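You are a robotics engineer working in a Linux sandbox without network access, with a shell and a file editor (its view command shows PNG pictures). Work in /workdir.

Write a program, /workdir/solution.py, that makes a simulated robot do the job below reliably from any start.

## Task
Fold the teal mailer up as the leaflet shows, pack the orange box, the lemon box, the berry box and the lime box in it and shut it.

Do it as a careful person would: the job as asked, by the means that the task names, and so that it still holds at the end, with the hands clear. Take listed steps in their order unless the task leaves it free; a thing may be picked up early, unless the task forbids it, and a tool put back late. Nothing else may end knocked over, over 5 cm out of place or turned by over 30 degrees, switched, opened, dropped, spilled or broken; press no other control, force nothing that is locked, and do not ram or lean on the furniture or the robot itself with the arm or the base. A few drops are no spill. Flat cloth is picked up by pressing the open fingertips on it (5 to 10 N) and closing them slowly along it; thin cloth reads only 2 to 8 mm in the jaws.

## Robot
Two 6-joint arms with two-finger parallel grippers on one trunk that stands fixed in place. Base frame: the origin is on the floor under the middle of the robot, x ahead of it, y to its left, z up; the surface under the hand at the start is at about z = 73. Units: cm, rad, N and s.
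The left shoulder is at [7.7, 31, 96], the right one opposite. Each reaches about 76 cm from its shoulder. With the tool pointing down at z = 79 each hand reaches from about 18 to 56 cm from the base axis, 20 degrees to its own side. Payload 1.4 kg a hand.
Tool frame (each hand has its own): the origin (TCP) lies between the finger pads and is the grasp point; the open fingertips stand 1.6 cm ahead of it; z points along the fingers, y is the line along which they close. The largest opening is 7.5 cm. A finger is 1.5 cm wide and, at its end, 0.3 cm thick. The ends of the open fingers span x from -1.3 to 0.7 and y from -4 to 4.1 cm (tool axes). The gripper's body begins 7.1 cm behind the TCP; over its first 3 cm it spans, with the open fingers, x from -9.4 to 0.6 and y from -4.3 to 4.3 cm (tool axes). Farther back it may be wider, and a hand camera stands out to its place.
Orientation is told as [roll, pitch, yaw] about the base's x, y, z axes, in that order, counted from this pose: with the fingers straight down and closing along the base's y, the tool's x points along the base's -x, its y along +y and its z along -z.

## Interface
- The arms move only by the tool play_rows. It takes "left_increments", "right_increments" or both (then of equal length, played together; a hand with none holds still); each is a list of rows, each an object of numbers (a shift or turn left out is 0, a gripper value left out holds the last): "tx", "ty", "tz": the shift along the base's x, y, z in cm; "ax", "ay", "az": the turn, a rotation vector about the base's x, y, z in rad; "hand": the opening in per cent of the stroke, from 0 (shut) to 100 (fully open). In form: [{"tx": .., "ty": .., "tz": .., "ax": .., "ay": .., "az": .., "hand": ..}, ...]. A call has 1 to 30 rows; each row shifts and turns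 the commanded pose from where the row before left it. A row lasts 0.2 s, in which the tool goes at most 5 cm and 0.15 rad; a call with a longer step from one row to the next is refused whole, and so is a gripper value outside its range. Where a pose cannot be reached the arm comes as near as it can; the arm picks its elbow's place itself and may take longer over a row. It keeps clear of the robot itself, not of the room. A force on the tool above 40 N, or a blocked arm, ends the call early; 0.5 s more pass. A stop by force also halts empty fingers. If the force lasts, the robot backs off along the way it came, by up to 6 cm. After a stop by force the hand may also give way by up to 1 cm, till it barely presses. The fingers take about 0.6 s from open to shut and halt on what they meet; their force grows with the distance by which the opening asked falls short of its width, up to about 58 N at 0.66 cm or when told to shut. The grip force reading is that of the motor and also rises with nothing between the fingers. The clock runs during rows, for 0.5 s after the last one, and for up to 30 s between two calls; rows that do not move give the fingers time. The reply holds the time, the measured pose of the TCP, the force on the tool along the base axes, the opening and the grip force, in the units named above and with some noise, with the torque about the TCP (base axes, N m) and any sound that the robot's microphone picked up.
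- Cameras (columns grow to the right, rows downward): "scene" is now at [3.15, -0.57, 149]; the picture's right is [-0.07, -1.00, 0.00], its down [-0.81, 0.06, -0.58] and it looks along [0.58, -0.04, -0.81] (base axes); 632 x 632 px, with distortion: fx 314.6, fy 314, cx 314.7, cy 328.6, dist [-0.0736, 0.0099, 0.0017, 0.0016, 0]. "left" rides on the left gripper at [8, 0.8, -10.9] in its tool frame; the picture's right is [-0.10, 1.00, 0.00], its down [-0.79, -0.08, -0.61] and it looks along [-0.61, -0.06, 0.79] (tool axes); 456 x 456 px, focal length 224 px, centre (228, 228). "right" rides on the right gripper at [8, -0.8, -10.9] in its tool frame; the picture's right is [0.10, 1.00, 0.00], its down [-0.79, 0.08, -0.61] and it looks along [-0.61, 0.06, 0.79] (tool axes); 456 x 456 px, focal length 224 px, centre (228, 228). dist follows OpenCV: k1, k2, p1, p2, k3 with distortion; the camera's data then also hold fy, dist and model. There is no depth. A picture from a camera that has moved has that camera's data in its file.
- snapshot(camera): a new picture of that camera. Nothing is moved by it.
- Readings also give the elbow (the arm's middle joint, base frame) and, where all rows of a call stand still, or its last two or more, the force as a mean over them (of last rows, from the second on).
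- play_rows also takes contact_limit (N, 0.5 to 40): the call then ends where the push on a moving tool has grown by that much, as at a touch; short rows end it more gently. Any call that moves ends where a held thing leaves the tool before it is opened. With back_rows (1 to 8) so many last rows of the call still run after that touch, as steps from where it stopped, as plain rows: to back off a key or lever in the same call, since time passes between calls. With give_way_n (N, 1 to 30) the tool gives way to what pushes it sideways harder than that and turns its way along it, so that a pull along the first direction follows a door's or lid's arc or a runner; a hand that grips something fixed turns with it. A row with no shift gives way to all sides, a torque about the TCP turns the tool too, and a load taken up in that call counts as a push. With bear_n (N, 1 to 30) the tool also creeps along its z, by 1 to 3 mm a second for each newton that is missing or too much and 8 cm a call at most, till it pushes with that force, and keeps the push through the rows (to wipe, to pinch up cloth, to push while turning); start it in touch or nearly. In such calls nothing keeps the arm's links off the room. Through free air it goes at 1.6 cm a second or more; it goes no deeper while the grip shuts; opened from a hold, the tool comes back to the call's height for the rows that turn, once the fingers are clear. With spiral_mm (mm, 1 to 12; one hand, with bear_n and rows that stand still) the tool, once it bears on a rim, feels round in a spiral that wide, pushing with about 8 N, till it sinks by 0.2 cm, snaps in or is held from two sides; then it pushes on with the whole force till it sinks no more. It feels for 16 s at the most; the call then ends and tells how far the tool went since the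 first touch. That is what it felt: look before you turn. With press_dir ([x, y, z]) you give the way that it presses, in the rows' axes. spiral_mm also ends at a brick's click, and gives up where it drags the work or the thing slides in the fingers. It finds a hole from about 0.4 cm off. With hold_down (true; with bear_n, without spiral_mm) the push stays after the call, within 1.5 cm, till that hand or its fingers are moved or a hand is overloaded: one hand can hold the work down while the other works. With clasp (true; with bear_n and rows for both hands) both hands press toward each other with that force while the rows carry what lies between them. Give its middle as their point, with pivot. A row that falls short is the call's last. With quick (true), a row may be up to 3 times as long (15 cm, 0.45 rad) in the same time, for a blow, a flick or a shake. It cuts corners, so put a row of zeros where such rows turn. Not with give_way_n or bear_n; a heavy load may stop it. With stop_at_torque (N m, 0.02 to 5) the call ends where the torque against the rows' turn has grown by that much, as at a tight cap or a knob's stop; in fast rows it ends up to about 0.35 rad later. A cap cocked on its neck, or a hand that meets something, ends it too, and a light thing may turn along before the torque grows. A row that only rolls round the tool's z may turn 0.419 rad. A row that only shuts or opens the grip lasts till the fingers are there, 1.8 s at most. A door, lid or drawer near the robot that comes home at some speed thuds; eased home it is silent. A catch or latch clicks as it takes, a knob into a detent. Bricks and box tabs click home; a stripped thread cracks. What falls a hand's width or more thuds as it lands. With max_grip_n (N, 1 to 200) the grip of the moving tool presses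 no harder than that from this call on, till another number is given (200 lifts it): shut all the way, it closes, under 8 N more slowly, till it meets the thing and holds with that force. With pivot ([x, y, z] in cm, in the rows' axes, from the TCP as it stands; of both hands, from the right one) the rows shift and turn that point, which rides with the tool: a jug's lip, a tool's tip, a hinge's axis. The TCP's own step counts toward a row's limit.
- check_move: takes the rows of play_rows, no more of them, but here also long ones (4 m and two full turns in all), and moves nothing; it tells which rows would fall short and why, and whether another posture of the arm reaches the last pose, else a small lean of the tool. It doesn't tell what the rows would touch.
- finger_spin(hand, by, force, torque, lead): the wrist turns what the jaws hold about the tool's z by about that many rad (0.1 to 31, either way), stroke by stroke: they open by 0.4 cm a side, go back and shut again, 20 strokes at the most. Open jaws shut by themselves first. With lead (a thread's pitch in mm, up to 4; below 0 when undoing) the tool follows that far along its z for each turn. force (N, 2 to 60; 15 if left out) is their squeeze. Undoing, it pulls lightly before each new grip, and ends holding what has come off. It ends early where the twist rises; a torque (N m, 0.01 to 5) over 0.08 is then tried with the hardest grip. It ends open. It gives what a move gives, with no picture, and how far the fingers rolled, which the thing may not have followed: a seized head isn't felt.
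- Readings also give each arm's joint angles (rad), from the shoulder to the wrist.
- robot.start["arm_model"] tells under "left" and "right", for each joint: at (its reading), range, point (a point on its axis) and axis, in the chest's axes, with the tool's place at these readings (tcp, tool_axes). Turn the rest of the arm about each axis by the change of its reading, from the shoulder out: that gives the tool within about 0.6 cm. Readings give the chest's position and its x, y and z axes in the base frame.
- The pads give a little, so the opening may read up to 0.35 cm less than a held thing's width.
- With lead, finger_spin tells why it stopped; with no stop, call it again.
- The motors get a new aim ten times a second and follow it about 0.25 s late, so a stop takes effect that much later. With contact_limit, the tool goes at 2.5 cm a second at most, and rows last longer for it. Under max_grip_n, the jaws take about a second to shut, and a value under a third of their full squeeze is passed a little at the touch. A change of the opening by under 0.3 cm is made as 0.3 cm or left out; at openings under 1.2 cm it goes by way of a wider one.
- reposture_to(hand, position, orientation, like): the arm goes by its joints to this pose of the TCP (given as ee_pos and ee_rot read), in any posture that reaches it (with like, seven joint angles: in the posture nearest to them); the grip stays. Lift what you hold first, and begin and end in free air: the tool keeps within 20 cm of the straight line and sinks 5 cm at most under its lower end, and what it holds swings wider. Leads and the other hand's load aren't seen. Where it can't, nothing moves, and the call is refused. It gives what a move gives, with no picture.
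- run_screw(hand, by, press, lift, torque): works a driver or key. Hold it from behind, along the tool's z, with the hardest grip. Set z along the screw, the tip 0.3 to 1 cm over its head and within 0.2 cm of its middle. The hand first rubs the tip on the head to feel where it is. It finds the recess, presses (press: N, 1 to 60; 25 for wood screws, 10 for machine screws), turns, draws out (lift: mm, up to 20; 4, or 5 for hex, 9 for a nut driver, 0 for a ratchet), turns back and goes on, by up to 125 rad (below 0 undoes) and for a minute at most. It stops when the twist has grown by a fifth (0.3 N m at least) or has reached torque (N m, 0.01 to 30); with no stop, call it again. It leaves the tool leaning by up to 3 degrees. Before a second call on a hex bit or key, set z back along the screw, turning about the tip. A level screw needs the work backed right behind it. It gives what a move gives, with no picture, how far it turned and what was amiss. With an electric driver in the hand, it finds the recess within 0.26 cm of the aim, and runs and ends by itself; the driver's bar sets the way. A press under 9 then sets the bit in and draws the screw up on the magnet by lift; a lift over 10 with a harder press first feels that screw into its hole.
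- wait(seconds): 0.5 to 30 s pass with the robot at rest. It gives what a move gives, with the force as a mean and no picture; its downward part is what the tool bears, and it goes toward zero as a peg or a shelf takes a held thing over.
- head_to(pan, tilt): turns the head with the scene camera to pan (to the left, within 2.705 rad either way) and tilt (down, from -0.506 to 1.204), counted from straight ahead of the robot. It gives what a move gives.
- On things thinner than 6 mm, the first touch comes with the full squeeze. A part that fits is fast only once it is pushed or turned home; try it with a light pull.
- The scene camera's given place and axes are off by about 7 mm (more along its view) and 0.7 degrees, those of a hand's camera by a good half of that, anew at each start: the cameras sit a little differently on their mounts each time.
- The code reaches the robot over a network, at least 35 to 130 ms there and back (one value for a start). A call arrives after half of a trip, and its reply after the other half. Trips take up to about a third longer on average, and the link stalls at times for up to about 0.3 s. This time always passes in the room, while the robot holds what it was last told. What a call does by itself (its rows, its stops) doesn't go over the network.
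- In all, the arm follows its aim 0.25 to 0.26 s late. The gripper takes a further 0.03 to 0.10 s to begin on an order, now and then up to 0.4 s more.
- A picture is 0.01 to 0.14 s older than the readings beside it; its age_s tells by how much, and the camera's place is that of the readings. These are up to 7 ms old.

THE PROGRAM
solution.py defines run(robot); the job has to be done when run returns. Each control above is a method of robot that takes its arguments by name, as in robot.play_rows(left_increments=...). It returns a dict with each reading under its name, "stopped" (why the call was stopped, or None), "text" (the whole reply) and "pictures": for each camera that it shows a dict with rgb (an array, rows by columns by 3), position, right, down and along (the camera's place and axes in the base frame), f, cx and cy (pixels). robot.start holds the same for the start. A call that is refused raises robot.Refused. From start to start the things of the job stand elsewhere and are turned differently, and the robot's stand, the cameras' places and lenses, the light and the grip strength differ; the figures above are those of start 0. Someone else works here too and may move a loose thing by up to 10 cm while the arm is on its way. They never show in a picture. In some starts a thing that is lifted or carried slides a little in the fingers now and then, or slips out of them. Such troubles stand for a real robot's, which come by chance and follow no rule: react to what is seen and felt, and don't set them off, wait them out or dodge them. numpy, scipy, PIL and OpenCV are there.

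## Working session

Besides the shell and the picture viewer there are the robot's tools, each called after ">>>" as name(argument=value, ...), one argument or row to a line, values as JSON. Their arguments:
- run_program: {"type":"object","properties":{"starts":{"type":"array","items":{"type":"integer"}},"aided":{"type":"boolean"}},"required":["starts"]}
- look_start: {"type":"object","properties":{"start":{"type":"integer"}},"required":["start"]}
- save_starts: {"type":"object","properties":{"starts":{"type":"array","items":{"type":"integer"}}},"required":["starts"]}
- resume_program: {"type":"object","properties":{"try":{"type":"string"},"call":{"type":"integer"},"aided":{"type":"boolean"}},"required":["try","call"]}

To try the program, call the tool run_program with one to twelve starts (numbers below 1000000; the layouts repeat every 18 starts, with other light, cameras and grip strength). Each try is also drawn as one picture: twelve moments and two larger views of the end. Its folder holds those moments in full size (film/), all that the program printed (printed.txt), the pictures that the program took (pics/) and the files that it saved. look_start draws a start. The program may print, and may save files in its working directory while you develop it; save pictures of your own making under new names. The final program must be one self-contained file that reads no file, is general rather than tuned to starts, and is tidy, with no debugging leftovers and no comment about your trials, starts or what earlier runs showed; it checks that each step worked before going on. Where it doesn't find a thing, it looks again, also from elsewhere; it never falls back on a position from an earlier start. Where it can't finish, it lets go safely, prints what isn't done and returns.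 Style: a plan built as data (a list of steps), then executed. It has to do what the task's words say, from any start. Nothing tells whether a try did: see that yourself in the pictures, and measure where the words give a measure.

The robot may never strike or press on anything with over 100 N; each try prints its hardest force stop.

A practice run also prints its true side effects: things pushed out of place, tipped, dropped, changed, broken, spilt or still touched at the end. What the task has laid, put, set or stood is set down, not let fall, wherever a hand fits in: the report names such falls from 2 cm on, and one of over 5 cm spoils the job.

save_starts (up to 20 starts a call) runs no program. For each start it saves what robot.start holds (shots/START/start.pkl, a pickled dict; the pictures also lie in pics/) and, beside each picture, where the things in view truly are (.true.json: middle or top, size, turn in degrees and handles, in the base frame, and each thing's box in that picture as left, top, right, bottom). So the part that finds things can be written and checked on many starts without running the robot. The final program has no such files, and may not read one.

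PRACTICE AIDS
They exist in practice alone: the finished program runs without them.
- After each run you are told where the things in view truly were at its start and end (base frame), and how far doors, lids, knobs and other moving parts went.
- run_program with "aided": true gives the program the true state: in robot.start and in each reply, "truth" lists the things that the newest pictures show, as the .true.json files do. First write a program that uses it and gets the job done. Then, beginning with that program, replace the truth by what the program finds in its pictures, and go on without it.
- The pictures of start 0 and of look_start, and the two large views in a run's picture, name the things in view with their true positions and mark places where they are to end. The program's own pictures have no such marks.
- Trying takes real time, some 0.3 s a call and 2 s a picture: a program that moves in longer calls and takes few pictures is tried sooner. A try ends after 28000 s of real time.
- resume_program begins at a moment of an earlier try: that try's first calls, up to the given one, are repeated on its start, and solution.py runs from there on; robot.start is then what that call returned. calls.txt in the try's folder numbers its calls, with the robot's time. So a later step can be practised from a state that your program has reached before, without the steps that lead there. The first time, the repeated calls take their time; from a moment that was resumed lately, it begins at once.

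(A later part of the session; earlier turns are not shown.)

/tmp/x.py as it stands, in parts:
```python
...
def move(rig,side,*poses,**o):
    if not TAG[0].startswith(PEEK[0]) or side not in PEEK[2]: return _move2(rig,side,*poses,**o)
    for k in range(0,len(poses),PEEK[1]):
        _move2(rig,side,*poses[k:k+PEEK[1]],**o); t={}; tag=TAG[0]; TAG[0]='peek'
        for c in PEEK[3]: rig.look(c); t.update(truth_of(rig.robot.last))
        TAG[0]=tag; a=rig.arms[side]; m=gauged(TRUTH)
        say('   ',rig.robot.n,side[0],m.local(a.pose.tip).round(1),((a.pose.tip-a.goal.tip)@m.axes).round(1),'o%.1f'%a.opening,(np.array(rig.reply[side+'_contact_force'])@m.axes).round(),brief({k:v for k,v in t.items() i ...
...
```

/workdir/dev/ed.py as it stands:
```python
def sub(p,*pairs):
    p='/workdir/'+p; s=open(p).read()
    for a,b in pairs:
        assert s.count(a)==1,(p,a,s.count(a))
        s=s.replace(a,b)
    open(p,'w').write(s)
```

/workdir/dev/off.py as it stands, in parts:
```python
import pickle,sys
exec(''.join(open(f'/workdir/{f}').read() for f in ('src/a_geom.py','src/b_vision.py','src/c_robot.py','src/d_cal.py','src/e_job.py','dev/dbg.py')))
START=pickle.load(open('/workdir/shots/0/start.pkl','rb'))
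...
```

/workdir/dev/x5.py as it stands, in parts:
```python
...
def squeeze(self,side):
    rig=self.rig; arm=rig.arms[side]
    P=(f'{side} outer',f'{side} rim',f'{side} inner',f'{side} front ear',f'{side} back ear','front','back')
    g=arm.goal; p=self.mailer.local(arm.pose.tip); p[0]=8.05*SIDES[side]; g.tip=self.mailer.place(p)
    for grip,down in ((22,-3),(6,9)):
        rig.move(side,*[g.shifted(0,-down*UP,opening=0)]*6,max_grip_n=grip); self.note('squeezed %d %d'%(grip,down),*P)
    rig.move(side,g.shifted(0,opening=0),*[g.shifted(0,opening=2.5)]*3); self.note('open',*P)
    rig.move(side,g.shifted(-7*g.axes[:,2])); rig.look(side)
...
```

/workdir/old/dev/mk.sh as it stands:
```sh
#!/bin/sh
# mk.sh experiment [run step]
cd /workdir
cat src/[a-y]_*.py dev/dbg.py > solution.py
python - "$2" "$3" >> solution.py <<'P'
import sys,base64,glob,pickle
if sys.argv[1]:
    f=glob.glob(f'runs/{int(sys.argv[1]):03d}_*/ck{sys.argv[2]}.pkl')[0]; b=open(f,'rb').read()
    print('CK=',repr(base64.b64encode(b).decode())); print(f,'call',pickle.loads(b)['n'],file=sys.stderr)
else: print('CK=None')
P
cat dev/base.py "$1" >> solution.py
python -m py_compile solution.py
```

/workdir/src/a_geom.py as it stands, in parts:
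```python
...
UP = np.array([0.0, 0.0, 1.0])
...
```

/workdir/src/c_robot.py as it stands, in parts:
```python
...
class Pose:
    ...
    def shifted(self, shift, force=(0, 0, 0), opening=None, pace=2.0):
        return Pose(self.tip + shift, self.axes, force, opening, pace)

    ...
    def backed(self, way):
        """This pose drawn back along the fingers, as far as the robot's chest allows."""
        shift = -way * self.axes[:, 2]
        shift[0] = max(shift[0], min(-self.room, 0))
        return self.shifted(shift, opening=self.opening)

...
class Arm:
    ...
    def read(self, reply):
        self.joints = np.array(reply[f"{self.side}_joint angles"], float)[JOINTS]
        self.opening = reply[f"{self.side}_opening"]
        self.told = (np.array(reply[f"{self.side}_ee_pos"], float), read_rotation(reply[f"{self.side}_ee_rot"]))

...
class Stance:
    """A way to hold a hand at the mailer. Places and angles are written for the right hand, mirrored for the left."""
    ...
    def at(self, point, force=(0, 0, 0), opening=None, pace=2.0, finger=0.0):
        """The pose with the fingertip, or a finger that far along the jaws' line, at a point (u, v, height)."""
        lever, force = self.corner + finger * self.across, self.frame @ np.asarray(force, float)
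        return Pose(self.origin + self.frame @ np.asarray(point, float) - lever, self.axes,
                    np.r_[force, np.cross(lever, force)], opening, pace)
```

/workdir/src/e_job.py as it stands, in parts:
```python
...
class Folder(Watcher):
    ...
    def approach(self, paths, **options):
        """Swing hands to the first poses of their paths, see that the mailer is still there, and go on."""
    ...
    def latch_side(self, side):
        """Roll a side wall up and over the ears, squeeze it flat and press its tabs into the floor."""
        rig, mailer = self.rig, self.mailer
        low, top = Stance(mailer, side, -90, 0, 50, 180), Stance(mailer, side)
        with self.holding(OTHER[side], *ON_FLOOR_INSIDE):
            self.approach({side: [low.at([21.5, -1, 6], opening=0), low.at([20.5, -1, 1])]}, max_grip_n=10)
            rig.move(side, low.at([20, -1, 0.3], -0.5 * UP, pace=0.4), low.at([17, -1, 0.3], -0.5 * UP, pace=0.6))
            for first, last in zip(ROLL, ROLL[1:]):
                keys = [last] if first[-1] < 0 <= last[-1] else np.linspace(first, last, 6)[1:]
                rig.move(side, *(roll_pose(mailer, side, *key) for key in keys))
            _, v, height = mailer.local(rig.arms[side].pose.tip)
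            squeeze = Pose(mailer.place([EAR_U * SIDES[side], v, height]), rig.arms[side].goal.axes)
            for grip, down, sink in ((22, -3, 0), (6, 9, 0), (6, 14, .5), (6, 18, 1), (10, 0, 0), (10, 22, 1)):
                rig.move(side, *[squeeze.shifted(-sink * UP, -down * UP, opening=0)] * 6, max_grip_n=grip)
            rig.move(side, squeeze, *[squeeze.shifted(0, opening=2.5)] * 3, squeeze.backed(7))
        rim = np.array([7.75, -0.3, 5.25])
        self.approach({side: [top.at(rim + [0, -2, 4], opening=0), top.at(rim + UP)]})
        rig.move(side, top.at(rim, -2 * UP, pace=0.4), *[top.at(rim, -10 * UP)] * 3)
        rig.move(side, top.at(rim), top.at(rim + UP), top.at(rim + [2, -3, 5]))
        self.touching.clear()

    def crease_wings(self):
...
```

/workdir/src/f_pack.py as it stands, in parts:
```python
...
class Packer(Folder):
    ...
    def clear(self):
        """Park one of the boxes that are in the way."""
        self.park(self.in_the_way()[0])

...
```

```bash
cd /workdir; cat dev/mk.sh dev/harness.py dev/rec.py dev/peek.py dev/ed.py dev/film.py dev/show.py; ls dev runs | head -120
```

```text
#!/bin/sh
# mk.sh CHEAT STOP [run_dir_prefix step] ; extra code in dev/extra.py if EXTRA is set
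cd /workdir
cat src/[a-y]_*.py dev/rec.py dev/harness.py > solution.py
[ -n "$EXTRA" ] && cat $EXTRA >> solution.py
python3 - "$@" >> solution.py <<'P'
import sys,base64,glob,pickle,zlib
a=sys.argv; print('CHEAT=',a[1]); print('STOP=',a[2])
if len(a)>3:
    f=glob.glob(f'runs/{a[3]}/ck{a[4]}.pkl')[0]; b=open(f,'rb').read()
    print('CK=',repr(base64.b64encode(b).decode())); print(f,'call',pickle.loads(zlib.decompress(b))['n'],file=sys.stderr)
else: print('CK=None')
P
python3 -m py_compile solution.py


import sys
GAUGE=[0,np.zeros(3),np.zeros(3)]
def gauged(t):
    t={k:v for k,v in t.items() if k!='tilt'}; p=about(UP,GAUGE[0])@(np.array([t['x'],t['y'],0])-GAUGE[1])+GAUGE[2]
    return Mailer(t|dict(x=p[0],y=p[1],yaw=t['yaw']+GAUGE[0]))
_calibrate=calibrate
def calibrate(rig,sightings):
    m,mi=_calibrate(rig,sightings)
    if TRUTH:
        GAUGE[:]=wrap(m['yaw']-TRUTH['yaw']),np.array([TRUTH['x'],TRUTH['y'],0]),np.array([m['x'],m['y'],0])
    say('cal',[(len(k),round(float(np.median(abs(k))),2)) if len(k) else 0 for k in mi],np.round(GAUGE[0],1),(GAUGE[2]-GAUGE[1]).round(1))
    return m,mi
def say(*a):
    with open('log.txt','a') as f: print(*a,file=f)
_fit=globals().get('fit_mailer'); LAST={}
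def fit_mailer(views,mailer,expected):
    with open('see.pkl','ab') as f: pickle.dump(dict(n=ROBOT[0].n,tag=TAG[0],before=mailer.values,expected=expected,truth=gauged(TRUTH).values if TRUTH else None),f)
    m=gauged(TRUTH) if CHEAT else _fit(views,mailer,expected)
    ch={k:v for k,v in m.values.items() if abs(v-LAST.get(k,0))>(0.3 if k in 'xy' else 1.5) or k in expected}; LAST.update(m.values)
    s=' '.join(f'{ab(k)}={x:.{1 if k in "xy" else 0}f}' for k,x in ch.items())
    if TRUTH and not CHEAT:
        FRESH={k for f in SEEN[-3:] for k in f}
        t=gauged(TRUTH); s+=' ERR '+' '.join(f'{ab(k)}{wrap(m[k]-x):+.{1 if k in ("x","y","yaw") else 0}f}' for k,x in t.values.items() if k in FRESH and abs(wrap(m[k]-x))>(0.25 if k in 'xy' else 1 if k=='yaw' else 4))
    say('     ->',s); return m
def flat(o):
    if type(o).__name__ in('Job','Rig','Arm','Chain','Mailer','Pose','Table'): return ('@',type(o).__name__,{k:flat(v) if k!='sightings' else [0]*len(v) for k,v in o.__dict__.items() if k not in('robot','reply','scene')})
    if type(o).__name__=='Box': return ('#',*o)
    if isinstance(o,dict): return {k:flat(v) for k,v in o.items()}
    if isinstance(o,list): return [flat(v) for v in o]
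    return o
def unflat(o):
    if isinstance(o,tuple) and o and isinstance(o[0],str) and o[0]=='#': return Box(*o[1:])
    if isinstance(o,tuple) and len(o)==3 and isinstance(o[0],str) and o[0]=='@':
        x=object.__new__(globals()[o[1]]); x.__dict__.update({k:unflat(v) for k,v in o[2].items()}); return x
    if isinstance(o,dict): return {k:unflat(v) for k,v in o.items()}
    if isinstance(o,list): return [unflat(v) for v in o]
    return o
ROBOT=[None]; SUM=[]
def _wrap(name):
    f=getattr(Job,name)
    def g(job,*a):
        TAG[0]=' '.join([name,*[x for x in a if isinstance(x,str)]]); SUM.append(TAG[0])
        say(f"[c{ROBOT[0].n} t{job.rig.reply['time_s']:.0f}]",TAG[0])
        try: return f(job,*a)
        except Exception as e:
            t=ROBOT[0].last['text'] if hasattr(ROBOT[0],'last') else ''; i=t.find('out of reach')
            say('     !!',f'c{ROBOT[0].n}',str(e)[:60],t[i:i+200].split('\n')[0] if i>=0 else ''); raise
    g.__name__=name; return g
_move=Rig.move
def move(rig,side,*poses,**o):
    _move(rig,side,*poses,**o)
    if TAG[0].startswith('lift_edge') and len(poses)>2:
        a=rig.arms[side]; t=truth_of(rig.reply); k=TAG[0][10:]
        with open('log.txt','a') as f: print('  o%.2f z%.2f a%.0f'%(a.opening,a.pose.tip[2]-a.goal.tip[2],t.get(k,np.nan)),end='',file=f)
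Rig.move=move
_done={}
def _patch(step):
    act,*a=step.action
    return step._replace(action=(_done.setdefault(act.__name__,_wrap(act.__name__)),*a),needs=tuple(map(_patch,step.needs)))
def run(robot):
    import zlib,collections
    ck=pickle.loads(zlib.decompress(base64.b64decode(CK))) if CK else None
    robot=ROBOT[0]=Counting(robot,ck['n'] if ck else 0); first=0
    if ck:
        job=unflat(ck['job']); job.rig.robot=robot; job.rig.reply=robot.start; first=ck['k']; GAUGE[:]=ck['gauge']; TRUTH.update(ck['truth']); BOXT.update(ck['boxt']); job.scene=job.rig.look('scene')
    else: job=Job(robot)
    t0=time.process_time()
    for k,step in list(enumerate(PLAN))[first:STOP]:
        open(f'ck{k}.pkl','wb').write(zlib.compress(pickle.dumps(dict(n=robot.n,k=k,job=flat(job),gauge=GAUGE,truth=TRUTH,boxt=BOXT))))
        say(f'== {k} c{robot.n}')
        try: carry_out(job,_patch(step))
        except (Trouble,robot.Refused) as e:
            print('FAILED',k,e); say('FAILED',k,e); break
    else:
        k=len(PLAN[:STOP]); open(f'ck{k}.pkl','wb').write(zlib.compress(pickle.dumps(dict(n=robot.n,k=k,job=flat(job),gauge=GAUGE,truth=TRUTH,boxt=BOXT)))); print('DONE',k)
    job.rest(*SIDES)
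    print('c',robot.n,'cpu %.0f'%(time.process_time()-t0),{k:n for k,n in collections.Counter(SUM).items() if n>1})


import pickle, time, base64
TRUTH={}; BOXT={}; REC=[]
SHORT={'front wall':'front','back wall':'back','lid':'lid','tuck flap':'tuck'}
for _s in SIDES:
    SHORT.update({f'{_s} front ear':f'{_s} front ear',f'{_s} back ear':f'{_s} back ear',f'{_s} outer wall':f'{_s} outer',f'{_s} wall top':f'{_s} rim',f'{_s} inner wall':f'{_s} inner',f'{_s} lid wing':f'{_s} wing'})
def truth_of(reply):
    v={}
    for t in reply.get('truth') or []:
        if t['name']=='teal mailer': v.update(x=t['centre'][0],y=t['centre'][1],yaw=t['yaw'],tilt=t['tilt'])
        elif t['name'][12:] in SHORT: v[SHORT[t['name'][12:]]]=t['now']
        elif t['name'].endswith(' box'): BOXT[t['name'][:-4]]=(*t['centre'],t['yaw'],t['tilt'])
    return v
def ab(k): return ''.join(w[0] for w in k.split()) if ' ' in k else k
def brief(v): return ' '.join(f'{ab(k)}={x:.{1 if k in "xy" else 0}f}' for k,x in v.items() if abs(x)>=2 or k=='y')
class Counting:
    def __init__(s,robot,n): s.robot,s.n,s.start,s.Refused=robot,n,robot.start,robot.Refused
    def __getattr__(s,k):
        f=getattr(s.robot,k)
        def g(**kw):
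            s.n+=1; r=f(**kw); TRUTH.update(truth_of(r)); s.last=r
            if r.get('stopped') and 'left the tool' not in r['stopped']: say('     STOP',s.n,r['text'][r['text'].find('out of reach'):][:170] if 'reach' in r['stopped'] else r['stopped'][:60],*[(r[h+'_ee_pos'],r[h+'_contact_force'],r[h+'_opening']) for h in SIDES if h+'_increments' in kw])
            if r.get('heard'): say('     heard',s.n,r['heard'])
            return r
        return g
TAG=['']; SEEN=[]
_look=Rig.look
def look(self,camera):
    v=_look(self,camera); p=self.robot.last['pictures'][camera]
    SEEN.append(list(truth_of(self.robot.last)))
    with open('rec.pkl','ab') as f:
        pickle.dump(dict(tag=TAG[0],n=self.robot.n,camera=camera,pic={k:x for k,x in p.items() if k!='rgb'},png=cv2.imencode('.png',p['rgb'])[1],joints=v.joints,told=v.told,
            position=v.position,axes=v.axes,truth=dict(TRUTH),seen=list(truth_of(self.robot.last)),boxes=dict(BOXT),errors=self.errors,
            tool={h:(a.pose.tip,a.pose.axes,a.opening) for h,a in self.arms.items()}),f)
    return v
Rig.look=look
_move2=Rig.move
def move(rig,side,*poses,**o):
    if not TAG[0].startswith(PEEK[0]) or side not in PEEK[2]: return _move2(rig,side,*poses,**o)
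    for k in range(0,len(poses),PEEK[1]):
        _move2(rig,side,*poses[k:k+PEEK[1]],**o); t={}; tag=TAG[0]; TAG[0]='peek'
        for c in PEEK[3]: rig.look(c); t.update(truth_of(rig.robot.last))
        TAG[0]=tag; a=rig.arms[side]; m=gauged(TRUTH)
        say('   ',rig.robot.n,side[0],m.local(a.pose.tip).round(1),((a.pose.tip-a.goal.tip)@m.axes).round(1),'o%.1f'%a.opening,(np.array(rig.reply[side+'_contact_force'])@m.axes).round(),brief({k:v for k,v in t.items() if len(PEEK)<5 or k in PEEK[4]}))
Rig.move=move
def sub(p,*pairs):
    p='/workdir/'+p; s=open(p).read()
    for a,b in pairs:
        assert s.count(a)==1,(p,a,s.count(a))
        s=s.replace(a,b)
    open(p,'w').write(s)
exec(open('/workdir/dev/lab.py').read())
# film.py run camera n0 n1 step [cols size x0 y0 w]
a=sys.argv; R=[r for r in records(a[1]) if r['camera']==a[2] and int(a[3])<=r['n']<=int(a[4])][::int(a[5])]
cols,size,x0,y0,w=map(int,a[6:11]) if len(a)>6 else (5,260,212,210,208) if a[2]=='scene' else (5,260,0,0,456)
ims=[]
for r in R:
    im=cv2.resize(view_of(r).rgb[y0:y0+w,x0:x0+w],(size,size),interpolation=cv2.INTER_CUBIC); im=(255*(im/255)**.7).astype(np.uint8)
    cv2.putText(im,str(r['n']),(3,14),0,.5,(255,0,0),1); ims.append(im)
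sheet(ims,cols)
exec(open('/workdir/dev/lab.py').read())
# show.py run n... : refit and overlay
ims=[]; N=list(map(int,sys.argv[2:]))
for s in sees(sys.argv[1]):
    if any(abs(s['n']-n)<=1 for n in N):
        V=[view_of(r) for r in s['recs']]; m=fit_mailer(V,Mailer(s['before']),s['expected']); ims+=crops(V,m)
        print(s['n'],s['tag'],state(m),'ERR',errs(m,s),'| fresh',*[f"{ab(k)}={s['truth'][k]:.0f}" for k in s['fresh'] if k in('front','back','lid','tuck')])
sheet([(255*(i/255)**.75).astype(np.uint8) for i in ims],3)
dev:
an2.py
base.py
cal0.py
crop.py
dbg.py
dims.py
dry.py
e1.py
e2.py
e3.py
e4.py
e5.py
e6.py
e7.py
ed.py
film.py
fit0.py
geo.py
harness.py
job.py
k.py
lab.py
lib0.py
mk.sh
off.py
peek.py
rec.py
show.py
t_find.py
util.py
x1.py
x10.py
x2.py
x3.py
x4.py
x5.py
x6.py
x7.py
x8.py
x9.py

runs:
002_start0
003_start9
004_start0
005_start0
006_start0
007_start0
008_start0
009_start0
010_start0
011_start0
012_start0
013_start5
014_start21
014_start5
015_start5
016_start5
017_start5
018_start5
019_start5
020_start5
021_start5
022_start5
023_start5
024_start5
025_start5
026_start5
027_start5
028_start5
029_start5
030_start5
031_start5
032_start5
033_start5
034_start5
035_start5
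036_start5
037_start5
038_start5
039_start5
040_start5
041_start5
042_start5
043_start5
044_start5
045_start5
046_start5
047_start5
048_start5
049_start5
050_start5
051_start5
052_start5
053_start5
054_start5
055_start5
056_start5
057_start5
058_start5
059_start5
060_start5
061_start5
062_start5
063_start5
064_start5
065_start5
066_start5
067_start5
068_start5
069_start5
070_start5
071_start5
072_start5
073_start5
074_start5
075_start5
076_start1
076_start10
```

```bash
cd /workdir; tail -30 runs/091_start0/log.txt; tail -40 runs/091_start0/calls.txt; cat runs/091_start0/printed.txt | tail -5; cat dev/lab.py | head -60
```

```text
== 13 c308
[c308 t542] lift_edge right inner
  o7.46 z-0.31 a0  o7.02 z-0.27 a0  o6.75 z-0.40 a9  o6.38 z-0.29 a16  o5.52 z-0.49 a23  o7.50 z0.37 a5     -> front=83 back=84 tuck=2 lfe=94 lbe=93 lw=-2 rfe=87 rbe=96 rr=4 ri=3 rw=-3 x=42.6 yaw=-87 ERR lfe+6 lbe+7
[c326 t570] lift_edge right inner
  o7.48 z-0.26 a5  o7.06 z-0.22 a5  o6.80 z-0.37 a15  o6.40 z-0.35 a22  o5.50 z-0.49 a28  o7.50 z0.22 a13     -> front=87 lid=-2 rr=8 ri=8 y=0.8 ERR lfe+7 lbe+7 rr+7 ri-5
[c344 t602] latch_side right
    358 r [17.2 -0.7  0.2] [ 0.2  0.2 -0.1] o0.0 [ 1.  1. -0.] ri=18 rr=4 ro=2
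    361 r [15.1 -1.   3.4] [ 0.1 -0.  -0.1] o0.0 [ 1.  2. -2.] ri=23 rr=8 ro=20
    364 r [11.8 -0.4  6.9] [-0.   0.1 -0.1] o0.0 [ 2.  2. -2.] ri=20 rr=6 ro=58
    367 r [ 7.3 -0.3  7.8] [-0.1  0.1 -0. ] o0.0 [ 1.  2. -2.] ri=21 rr=7 ro=90
    370 r [ 7.7 -0.2  6.6] [-0.3  0.2  0.1] o3.5 [1. 0. 2.] ri=28 rr=12 ro=90
    373 r [ 7.1 -0.2  5.1] [0.1 0.3 0. ] o5.4 [ 0.  3. -1.] rr=40 ri=37 ro=91
    376 r [ 6.5 -0.2  4.9] [-0.   0.3  0.2] o4.2 [ 2. -2. -1.] rr=57 ri=37 ro=90
    379 r [ 6.7 -0.1  3.9] [0.1 0.4 0.3] o3.3 [ 1. -0.  2.] rr=78 ri=42 ro=90
    382 r [ 7.1 -0.   2.6] [0.  0.4 0.4] o2.5 [ 1. -2.  2.] ri=59 rr=88 ro=90
    385 r [ 7.7 -0.1  2.1] [0.2 0.4 0.3] o1.8 [-1.  1.  2.] ri=70 ro=90 rr=91
    388 r [8.2 0.  2.3] [0.1 0.3 0.2] o0.6 [-0.  3. -4.] ri=108 ro=90 rr=73
    391 r [ 8.  -0.2  2. ] [ 0.  0. -0.] o0.6 [-1.  2.  7.] ri=104 ro=90 rr=77
     heard 392 click
    394 r [ 8.  -0.9  0.5] [ 0.  -0.6 -1.1] o0.6 [-2.  2. 12.] ro=90 ri=90 rr=91
    397 r [ 8.1 -1.   0. ] [ 0.1 -0.8 -1.1] o0.6 [-1. -0. 19.] ro=90 ri=88 rr=93
    400 r [ 8.2 -0.4  1.1] [ 0.2 -0.4 -1. ] o0.6 [-2.  3. -8.] ro=90 ri=88 rr=93
    403 r [ 8.3 -1.4 -0.4] [ 0.5 -1.7 -1.5] o0.6 [ 1. -2. 24.] ro=90 ri=88 rr=92
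    406 r [ 7.8 -3.8  7.8] [-0.2  0.2  0.2] o2.4 [-2.  3. -1.] rr=91 ri=88 ro=89
    415 r [ 7.6 -0.3  4.8] [ 0.1 -0.4 -0.4] o0.0 [-1.  1. 11.] rr=94 ri=85 ro=90
    418 r [ 9.6 -3.1 10. ] [ 0.1 -0.2 -0.3] o0.0 [-1.  2. -1.] rr=95 ro=89 ri=84
     -> front=94 back=91 lbe=91 rfe=97 rbe=100 ro=86 rr=88 ri=88 y=0.3 yaw=-89 ERR lfe+7 lbe+5 rfe+8 rr-6
383 644.2 s snapshot
384 644.4 s snapshot
385 646.8 s play_rows
386 646.9 s snapshot
387 647.0 s snapshot
388 649.1 s play_rows
389 649.2 s snapshot
390 649.5 s snapshot
391 651.4 s play_rows
392 651.5 s snapshot
393 651.6 s snapshot
394 653.5 s play_rows
395 653.6 s snapshot
396 653.8 s snapshot
397 656.0 s play_rows
398 656.2 s snapshot
399 656.3 s snapshot
400 658.8 s play_rows
401 658.9 s snapshot
402 659.1 s snapshot
403 662.3 s play_rows
404 662.5 s snapshot
405 662.6 s snapshot
406 665.1 s play_rows
407 668.5 s play_rows
408 671.9 s play_rows
409 672.9 s play_rows
410 673.7 s play_rows
411 674.5 s play_rows
412 676.6 s play_rows
413 676.7 s snapshot
414 676.9 s snapshot
415 678.7 s play_rows
416 678.8 s snapshot
417 679.0 s snapshot
418 681.0 s play_rows
419 681.1 s snapshot
420 681.3 s snapshot
421 681.4 s snapshot
422 690.1 s play_rows
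DONE 14
c 423 cpu 17 {'lift_edge right inner': 2}
import pickle,sys,glob,time,json
for _f in sorted(glob.glob('/workdir/src/[a-y]_*.py')): exec(compile(open(_f).read(),_f,'exec'))
def records(run):
    out=[]
    for d in sorted(glob.glob(f'/workdir/runs/{run}*')):
        try: f=open(d+'/rec.pkl','rb')
        except OSError: continue
        while True:
            try: r=pickle.load(f)
            except EOFError: break
            r['run']=d.split('/')[-1]; out.append(r)
    return out
def view_of(r):
    v=View(r['camera'],dict(r['pic'],rgb=cv2.imdecode(r['png'],1))); v.joints,v.told,v.position,v.axes=r['joints'],r['told'],r['position'],r['axes']; return v
def sheet(ims,cols,path='/tmp/g.png'):
    ims=list(ims); ims+=[ims[0]*0]*(-len(ims)%cols)
    cv2.imwrite(path,np.vstack([np.hstack(ims[i:i+cols]) for i in range(0,len(ims),cols)])[...,::-1])
def overlay(v,m,sc=1):
    im=cv2.resize(v.rgb,None,fx=sc,fy=sc,interpolation=cv2.INTER_CUBIC)
    for O in m.outlines().values():
        D=np.vstack([np.linspace(a,b,8) for a,b in zip(O,np.roll(O,-1,0))])
        if ((D-v.position)@v.axes[:,2]).min()>1: cv2.polylines(im,[np.round(((v.project(D)+.5)*sc-.5)*16).astype(np.int32)],True,(255,0,0),1,cv2.LINE_AA,4)
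    return im
def ab(k): return ''.join(w[0] for w in k.split()) if ' ' in k else k
def sees(run):
    for d in sorted(glob.glob(f'/workdir/runs/{run}*')):
        R={r['n']:r for r in records(d.split('/')[-1]) if r['run']==d.split('/')[-1]}
        try: f=open(d+'/see.pkl','rb')
        except OSError: continue
        while True:
            try: s=pickle.load(f)
            except EOFError: break
            s['recs']=[R[n] for n in range(s['n']-2,s['n']+1)]; s['fresh']={k for r in s['recs'] for k in r['seen']}; s['run']=d.split('/')[-1]
            yield s
def errs(m,s,lim=3):
    return ' '.join(f'{ab(k)}{wrap(m[k]-x):+.{2 if k in ("x","y") else 1 if k=="yaw" else 0}f}' for k,x in (s['truth'] or {}).items() if k in s['fresh'] and abs(wrap(m[k]-x))>(0.1 if k in 'xy' else 0.6 if k=='yaw' else lim))
def state(m): return ' '.join(f'{ab(k)}={x:.0f}' for k,x in m.values.items() if abs(x)>=3 and k not in PLACE)
def crops(views,m,size=400):
    out=[]
    for v in views:
        im=overlay(v,m,3) if m else cv2.resize(v.rgb,None,fx=3,fy=3,interpolation=cv2.INTER_CUBIC)
        P=np.vstack(list((m or M0).outlines().values())); p=v.project(P); c=(p.min(0)+p.max(0))/2*3; h=np.ptp(p,axis=0).max()*1.5+30
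        im=cv2.resize(cv2.getRectSubPix(im,(int(2*h),)*2,tuple(c)),(size,size),interpolation=cv2.INTER_AREA)
        out.append(im if v.camera=='scene' else im[::-1,::-1])
    return out
```

```bash
cd /workdir; python3 - <<'E'
exec(open('dev/ed.py').read())
sub('src/e_job.py',("""            for grip, down, sink in ((22, -3, 0), (6, 9, 0), (6, 14, .5), (6, 18, 1), (10, 0, 0), (10, 22, 1)):
                rig.move(side, *[squeeze.shifted(-sink * UP, -down * UP, opening=0)] * 6, max_grip_n=grip)
            rig.move(side, squeeze, *[squeeze.shifted(0, opening=2.5)] * 3, squeeze.backed(7))
        rim = np.array([7.75, -0.3, 5.25])
        self.approach({side: [top.at(rim + [0, -2, 4], opening=0), top.at(rim + UP)]})
        rig.move(side, top.at(rim, -2 * UP, pace=0.4), *[top.at(rim, -10 * UP)] * 3)
        rig.move(side, top.at(rim), top.at(rim + UP), top.at(rim + [2, -3, 5]))
        self.touching.clear()
""","""            rig.move(side, *[squeeze.shifted(0, 3 * UP, opening=0)] * 6, max_grip_n=22)
            clicks = rig.clicks
            for down, sink in ((14, 0.5), (18, 1.0)):
                if rig.clicks == clicks:
                    rig.move(side, *[squeeze.shifted(-sink * UP, -down * UP, opening=0)] * 6, max_grip_n=6)
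            rig.move(side, *[squeeze.shifted(-UP, opening=2.5)] * 3, squeeze, squeeze.backed(7))
        self.touching.clear()
"""),("""        low, top = Stance(mailer, side, -90, 0, 50, 180), Stance(mailer, side)
""","""        low = Stance(mailer, side, -90, 0, 50, 180)
"""))
E
sh dev/mk.sh 0 None 091_start0 14
```

```text
runs/091_start0/ck14.pkl call 422
```

>>> resume_program(
  try="091_start0",
  call=421,
  aided=true,
)

```text
start 0: the program ran to its end; ended at 1335 s after 377 calls; force stops 0; side effects: none; picture: runs/092_start0/film.png
truly, at the start (base frame, cm): teal mailer middle [37.1, -0.8, 73.1], turned -73.0 degrees; orange box middle [58.7, 29.6, 73.9], turned -70.0 degrees; teal mailer inside top [37.4, -0.7, 73.2], turned -73.0 degrees; lemon box middle [55.3, -36.3, 73.9], turned -177.0 degrees; berry box middle [52.1, 15.4, 74.1], turned 45.0 degrees; lime box middle [53.8, -25.6, 73.9], turned -147.0 degrees; teal mailer right front ear middle [33.1, -12.6, 73.1], turned to -0.0 degrees (shut 90.0, open 0.0); teal mailer right inner wall middle [41.8, -16.3, 73.1], turned to -0.0 degrees (shut 90.0, open 0.0); teal mailer right wall top middle [41.1, -13.7, 73.1], turned to -0.0 degrees (shut 90.0, open 0.0); teal mailer right outer wall middle [40.2, -11.1, 73.1], turned to -0.0 degrees (shut 90.0, open 0.0); teal mailer right back ear middle [47.0, -8.3, 73.1], turned to 0.0 degrees (shut 90.0, open 0.0); teal mailer front wall middle [30.0, -2.9, 73.1], turned to -0.0 degrees (shut 90.0, open 0.0); teal mailer back wall middle [44.1, 1.4, 73.1], turned to -0.0 degrees (shut 90.0, open 0.0); mill crank middle [44.0, 50.3, 76.1], turned -90.0 degrees; teal mailer right lid wing middle [54.0, -5.3, 73.1], turned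 to 0.0 degrees (shut 90.0, open 0.0); ring burr middle [38.5, 58.5, 74.3], turned -120.0 degrees
truly, at the end (base frame, cm): teal mailer middle [39.4, -1.8, 73.1], turned -89.0 degrees; lemon box middle [39.0, -7.3, 74.1], turned -179.0 degrees; lime box middle [39.0, -3.4, 74.1], turned -179.0 degrees; cracked liner middle [44.5, -49.0, 81.7], turned 90.0 degrees; flask cup middle [42.5, -65.0, 89.6], turned -90.0 degrees; mill crank middle [44.0, 50.3, 76.1], turned -90.0 degrees; ring burr middle [38.5, 58.5, 74.3], turned -120.0 degrees; domed thumb nut middle [50.0, 47.0, 75.0], turned 90.0 degrees; flask casing middle [42.5, -65.0, 80.5], turned -90.0 degrees; parts board middle [50.0, 50.0, 74.1], turned -90.0 degrees; setting wheel middle [50.0, 53.3, 74.4], turned 90.0 degrees; mill spindle middle [56.0, 53.5, 80.0], turned 90.0 degrees; cone burr middle [56.0, 47.0, 75.1], turned 90.0 degrees; teal mailer right wall top middle [39.6, -9.8, 78.1], turned to 92.5 degrees (shut 90.0, open 0.0); teal mailer right lid wing middle [39.1, -9.3, 78.6], turned to 87.9 degrees (shut 90.0, open 0.0); teal mailer right outer wall middle [39.6, -10.1, 75.6], turned to 89.5 degrees (shut 90.0, open 0.0)
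truly, parts that move: teal mailer right front ear turns from 90 (shut) to 0 (open) degrees: -0 at the start, -0 to 109.2 on the way, 89.4 at the end; teal mailer right inner wall turns from 90 (shut) to 0 (open) degrees: -0 at the start, -0 to 107.7 on the way, 86.6 at the end; teal mailer right wall top turns from 90 (shut) to 0 (open) degrees: -0 at the start, -0.5 to 94.6 on the way, 92.5 at the end; teal mailer right outer wall turns from 90 (shut) to 0 (open) degrees: -0 at the start, -0.2 to 90.6 on the way, 89.5 at the end; teal mailer right back ear turns from 90 (shut) to 0 (open) degrees: 0 at the start, 0 to 90.9 on the way, 89.4 at the end; teal mailer front wall turns from 90 (shut) to 0 (open) degrees: -0 at the start, -0 to 91.6 on the way, 90.9 at the end; teal mailer back wall turns from 90 (shut) to 0 (open) degrees: -0 at the start, -0 to 91.5 on the way, 91.5 at the end; teal mailer right lid wing turns from 90 (shut) to 0 (open) degrees: 0 at the start, -2.8 to 109.8 on the way, 87.9 at the end
FAILED 22 could not lead the tuck flap in
c 799 cpu 92 {'latch_side left': 3, 'tuck_in': 3}
```

```bash
cd /workdir; cat runs/092_start0/log.txt
```

```text
== 14 c423
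[c423 t681] lift_edge left inner
  o7.48 z-0.30 a1  o6.78 z-0.37 a1  o6.49 z-0.48 a9  o6.40 z-0.44 a16  o5.06 z-0.61 a26  o7.48 z0.30 a12     -> front=94 back=90 lid=-2 tuck=2 lfe=84 lbe=90 lr=7 li=7 rfe=99 rbe=96 ro=86 rr=88 ri=88 rw=-3 x=42.5 yaw=-88 ERR lfe-5 lr+7 li-5 rfe+10 rbe+6 rr-6
[c440 t709] latch_side left
     heard 464 click
     -> back=93 lid=-4 tuck=4 lfe=88 lo=85 lr=88 li=88 lw=1 rfe=101 rbe=94 x=42.8 ERR front+6 lid-5 tuck+4 lo-5 lr-6 rbe+5 rr-7
[c471 t767] latch_side left
     -> lo=84 lr=89 li=89 lw=-1 rw=-1 ERR front+4 lid-5 tuck+5 lo-6 lr-5 rr-7
[c501 t824] latch_side left
     -> lfe=91 lbe=104 lo=88 lr=89 li=89 ERR front+5 lid-5 tuck+5 lr-6 rr-6
== 15 c533
[c533 t882] pack orange
     -> lfe=101 lbe=102 lo=86 lr=81 li=85 rbe=97 ERR front+5 lid-5 tuck+5 lr-13 rr-6
== 16 c560
[c560 t923] pack lemon
     -> front=90 lbe=98 rr=85 ri=85 ERR lid-5 lr-13 rr-9
== 17 c591
[c591 t968] slide upright
     -> front=94 tuck=6 lbe=96 rbe=100 x=41.8 y=-0.3 yaw=-90 ERR lid-5 tuck+5 lfe+13 lr-12 rr-9
[c608 t993] pack berry
     -> lbe=99 lr=78 li=82 ro=90 ERR lid-5 tuck+5 lfe+13 lr-16 rr-8
== 18 c632
[c632 t1033] pack lime
     -> front=88 lbe=101 lr=77 li=81 rfe=100 rbe=98 ERR lid-5 tuck+5 lfe+14 lr-18 li-4 rr-8
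== 19 c660
[c660 t1072] crease_wings
     -> lid=-4 tuck=2 lfe=105 lw=62 rw=67 yaw=-88 ERR lfe+15 lr-18 li-5 rfe+12 rr-8 rw+4
== 20 c679
[c679 t1117] crease_tuck
     -> lid=-3 tuck=54 rbe=96 rr=87 ri=86 x=42.0 ERR lr-18 li-6 rfe+13 rr-6 rw+5 x+0.4
== 21 c701
[c701 t1168] lower_lid
     -> front=86 lid=51 lw=121 rr=78 ri=77 rw=126 x=43.1 ERR front-4 lr-18 li-7 lw+33 rr-15 ri-10 rw+39
== 22 c721
[c721 t1209] tuck_in
     -> front=92 lid=60 tuck=46 lw=125 rw=132 x=41.8 y=-1.5 ERR lr-18 li-7 lw+37 rr-16 ri-11 rw+45
[c746 t1248] tuck_in
     -> front=93 lid=65 tuck=47 lw=133 rw=140 x=40.7 ERR lr-18 li-7 lw+45 rr-16 rw+52
[c772 t1287] tuck_in
     -> front=91 lid=61 tuck=49 rfe=100 rw=132 x=40.3 ERR lr-19 lw+44 rr-15 rw+44
FAILED 22 could not lead the tuck flap in
```

View /workdir/runs/092_start0/film.png

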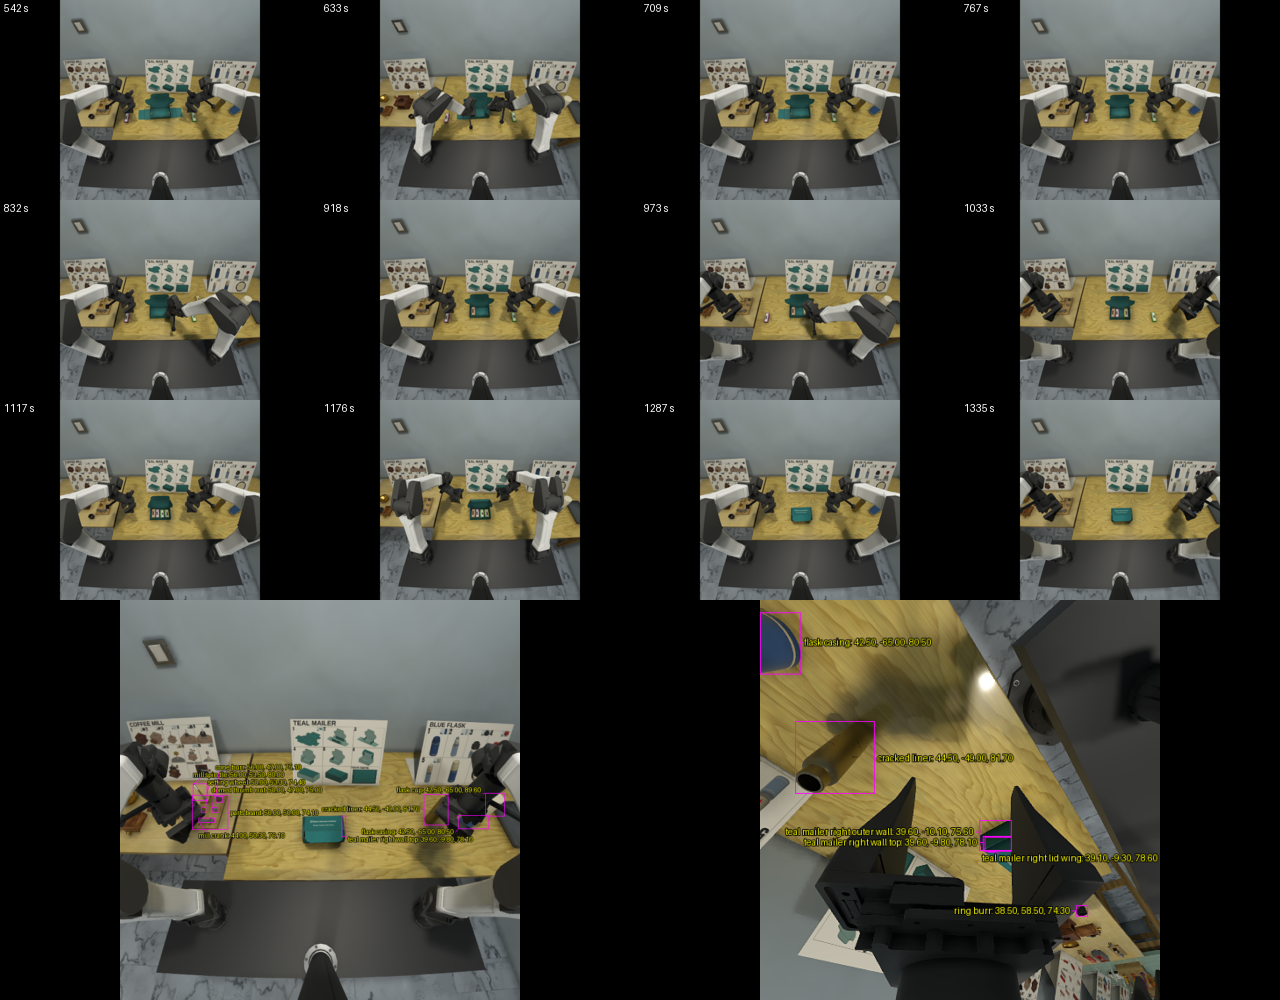

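```bash
cd /workdir; (cat dev/peek.py; echo "PEEK=('tuck_in',2,['right','left'],['scene','left'],('lid','tuck','x','y','yaw','front'))"; echo "PLAN[22]=PLAN[22]._replace(tries=1)") > /tmp/x.py; EXTRA=/tmp/x.py sh dev/mk.sh 0 23 092_start0 22; grep -n "^72[01]\|^71[89]" runs/092_start0/calls.txt; python3 dev/show.py 092 721 746
```

```text
718:718 1209.4 s snapshot
719:719 1209.6 s snapshot
720:720 1209.7 s snapshot
721:721 1218.9 s play_rows
721 lower_lid front=86 back=93 lid=51 tuck=54 lfe=105 lbe=103 lo=86 lr=75 li=79 lw=121 rfe=103 rbe=96 ro=89 rr=78 ri=77 rw=126 ERR front-4 lo-3 lr-18 li-7 lw+33 rr-15 ri-10 rw+39 y-0.10 | fresh tuck=54 front=90 lid=53
746 tuck_in front=92 back=93 lid=60 tuck=46 lfe=105 lbe=103 lo=86 lr=75 li=79 lw=125 rfe=103 rbe=97 ro=89 rr=76 ri=75 rw=132 ERR lo-4 lr-18 li-7 lw+37 rr-16 ri-11 rw+45 x+0.19 y-0.25 | fresh tuck=45 front=91 lid=62runs/092_start0/ck22.pkl call 721
```

View /tmp/g.png

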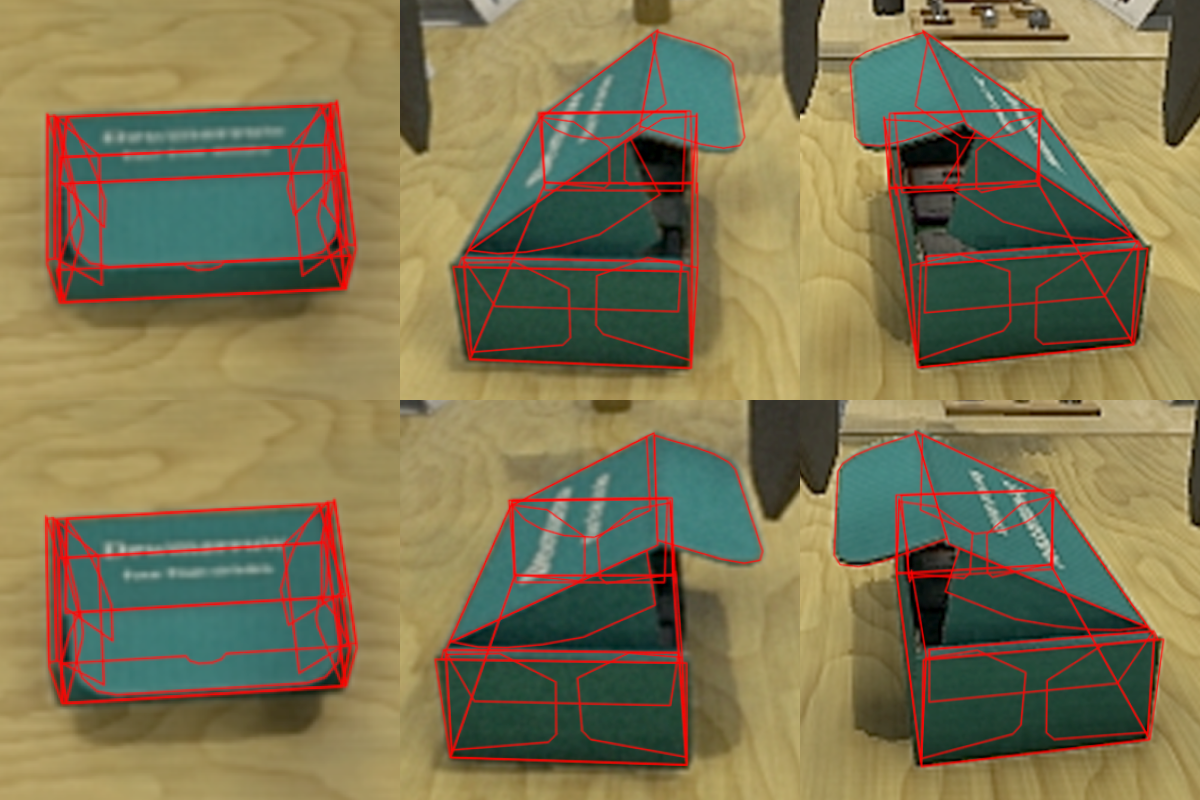

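>>> resume_program(
  try="092_start0",
  call=720,
  aided=true,
)

```text
start 0: the program ran to its end; ended at 1258 s after 57 calls; force stops 0; side effects: none; picture: runs/093_start0/film.png
truly, at the start (base frame, cm): teal mailer middle [37.1, -0.8, 73.1], turned -73.0 degrees; orange box middle [58.7, 29.6, 73.9], turned -70.0 degrees; teal mailer inside top [37.4, -0.7, 73.2], turned -73.0 degrees; lemon box middle [55.3, -36.3, 73.9], turned -177.0 degrees; berry box middle [52.1, 15.4, 74.1], turned 45.0 degrees; lime box middle [53.8, -25.6, 73.9], turned -147.0 degrees; teal mailer right front ear middle [33.1, -12.6, 73.1], turned to -0.0 degrees (shut 90.0, open 0.0); teal mailer right inner wall middle [41.8, -16.3, 73.1], turned to -0.0 degrees (shut 90.0, open 0.0); teal mailer right wall top middle [41.1, -13.7, 73.1], turned to -0.0 degrees (shut 90.0, open 0.0); teal mailer right outer wall middle [40.2, -11.1, 73.1], turned to -0.0 degrees (shut 90.0, open 0.0); teal mailer right back ear middle [47.0, -8.3, 73.1], turned to 0.0 degrees (shut 90.0, open 0.0); teal mailer front wall middle [30.0, -2.9, 73.1], turned to -0.0 degrees (shut 90.0, open 0.0); teal mailer back wall middle [44.1, 1.4, 73.1], turned to -0.0 degrees (shut 90.0, open 0.0); mill crank middle [44.0, 50.3, 76.1], turned -90.0 degrees; teal mailer right lid wing middle [54.0, -5.3, 73.1], turned to 0.0 degrees (shut 90.0, open 0.0); ring burr middle [38.5, 58.5, 74.3], turned -120.0 degrees
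truly, at the end (base frame, cm): lemon box middle [42.2, -6.0, 74.1], turned -177.0 degrees; berry box middle [41.9, 1.8, 74.1], turned 2.0 degrees; lime box middle [42.0, -2.1, 74.1], turned -177.0 degrees; cracked liner middle [44.5, -49.0, 81.7], turned 90.0 degrees; flask cup middle [42.5, -65.0, 89.6], turned -90.0 degrees; mill crank middle [44.0, 50.3, 76.1], turned -90.0 degrees; ring burr middle [38.5, 58.5, 74.3], turned -120.0 degrees; domed thumb nut middle [50.0, 47.0, 75.0], turned 90.0 degrees; flask casing middle [42.5, -65.0, 80.5], turned -90.0 degrees; parts board middle [50.0, 50.0, 74.1], turned -90.0 degrees; setting wheel middle [50.0, 53.3, 74.4], turned 90.0 degrees; mill spindle middle [56.0, 53.5, 80.0], turned 90.0 degrees; cone burr middle [56.0, 47.0, 75.1], turned 90.0 degrees; teal mailer right wall top middle [42.8, -8.5, 78.1], turned to 92.6 degrees (shut 90.0, open 0.0); teal mailer right lid wing middle [42.2, -8.0, 78.4], turned to 88.0 degrees (shut 90.0, open 0.0); teal mailer left wall top middle [41.9, 7.6, 78.1], turned to 93.2 degrees (shut 90.0, open 0.0)
truly, parts that move: teal mailer right front ear turns from 90 (shut) to 0 (open) degrees: -0 at the start, -0 to 89.4 on the way, 89.4 at the end; teal mailer right inner wall turns from 90 (shut) to 0 (open) degrees: -0 at the start, -0 to 86.7 on the way, 86.6 at the end; teal mailer right wall top turns from 90 (shut) to 0 (open) degrees: -0 at the start, -0 to 94.6 on the way, 92.6 at the end; teal mailer right outer wall turns from 90 (shut) to 0 (open) degrees: -0 at the start, -0 to 89.6 on the way, 89.5 at the end; teal mailer right back ear turns from 90 (shut) to 0 (open) degrees: 0 at the start, 0 to 89.4 on the way, 89.4 at the end; teal mailer front wall turns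 from 90 (shut) to 0 (open) degrees: -0 at the start, -0 to 91.6 on the way, 90.9 at the end; teal mailer back wall turns from 90 (shut) to 0 (open) degrees: -0 at the start, -0 to 91.6 on the way, 91.5 at the end; teal mailer right lid wing turns from 90 (shut) to 0 (open) degrees: 0 at the start, -2.8 to 109.8 on the way, 88 at the end
FAILED 22 could not lead the tuck flap in
c 778 cpu 7 {}
```

```bash
cd /workdir; cat runs/093_start0/log.txt; python3 dev/film.py 093 scene 720 778 1 6 210 250 250 140
```

```text
== 22 c722
[c722 t1210] tuck_in
    730 l [1.  5.3 3.8] [-0.  0. -0.] o0.0 [ 1.  5. -1.] x=42.3 y=-0.5 yaw=-88 lid=53 front=90 tuck=54
    738 r [ 1.3 -3.7 11.1] [0.1 0.3 0.2] o5.0 [-1. -0.  2.] x=42.3 y=-0.5 yaw=-88 tuck=63 lid=54 front=90
    741 r [ 1.2 -3.2 10.2] [-0.1  0.3  0.3] o5.0 [ 2. -3.  3.] x=42.4 y=-0.4 yaw=-87 tuck=72 lid=60 front=90
    744 r [ 1.  -2.9  9.5] [-0.2  0.5  0.7] o3.5 [ 1. -1.  2.] x=42.6 y=-0.4 yaw=-87 tuck=55 lid=71 front=90
    747 r [ 1.2 -1.6  9.2] [-0.1  1.1  0.9] o2.9 [ 0. -2.  1.] x=42.6 y=-0.4 yaw=-87 lid=69 tuck=54 front=90
    750 r [ 1.1 -1.8  8.6] [-0.1  0.9  0.8] o3.2 [-0.  1.  1.] x=42.5 y=-0.4 yaw=-87 lid=74 tuck=54 front=90
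    753 r [ 1.5 -2.3  7. ] [ 0.4  0.3 -0.1] o3.5 [0. 1. 2.] x=42.2 y=-0.6 yaw=-87 lid=86 tuck=52 front=90
    756 r [ 1.3 -2.3  6.9] [0.2 0.4 0.3] o3.8 [0. 1. 5.] x=42.2 y=-0.6 yaw=-87 lid=87 tuck=48 front=90
    759 r [ 1.2 -2.1  6.9] [-0.   0.7  0.9] o4.0 [ 2. -1.  7.] x=42.3 y=-0.5 yaw=-87 lid=87 tuck=46 front=91
    762 r [ 1.2 -2.1  7. ] [-0.1  0.7  1.2] o4.3 [ 3. -1.  9.] x=42.3 y=-0.4 yaw=-87 lid=87 tuck=43 front=92
    765 r [ 1.2 -2.3  7.4] [-0.1  1.2  1.3] o5.2 [-2.  2.  2.] x=42.3 y=-0.4 yaw=-87 lid=87 tuck=43 front=91
    770 l [-3.4  6.7  4.1] [-0.  -0.3  0.1] o0.0 [ 0.  0. -1.] x=42.3 y=-0.4 yaw=-87 lid=65 front=91 tuck=46
    773 l [-9.2  7.7 10.1] [0.2 0.2 0.7] o0.0 [ 2.  7. -1.] x=42.3 y=-0.4 yaw=-87 lid=65 tuck=46 front=91
     -> front=92 back=93 lid=63 tuck=49 lfe=106 lbe=103 lo=86 lr=75 li=79 lw=133 rfe=104 rbe=96 ro=89 rr=74 ri=73 rw=134 x=43.1 y=-0.4 yaw=-87 ERR lr-18 li-7 lw+45 rr-19 rw+46
FAILED 22 could not lead the tuck flap in
```

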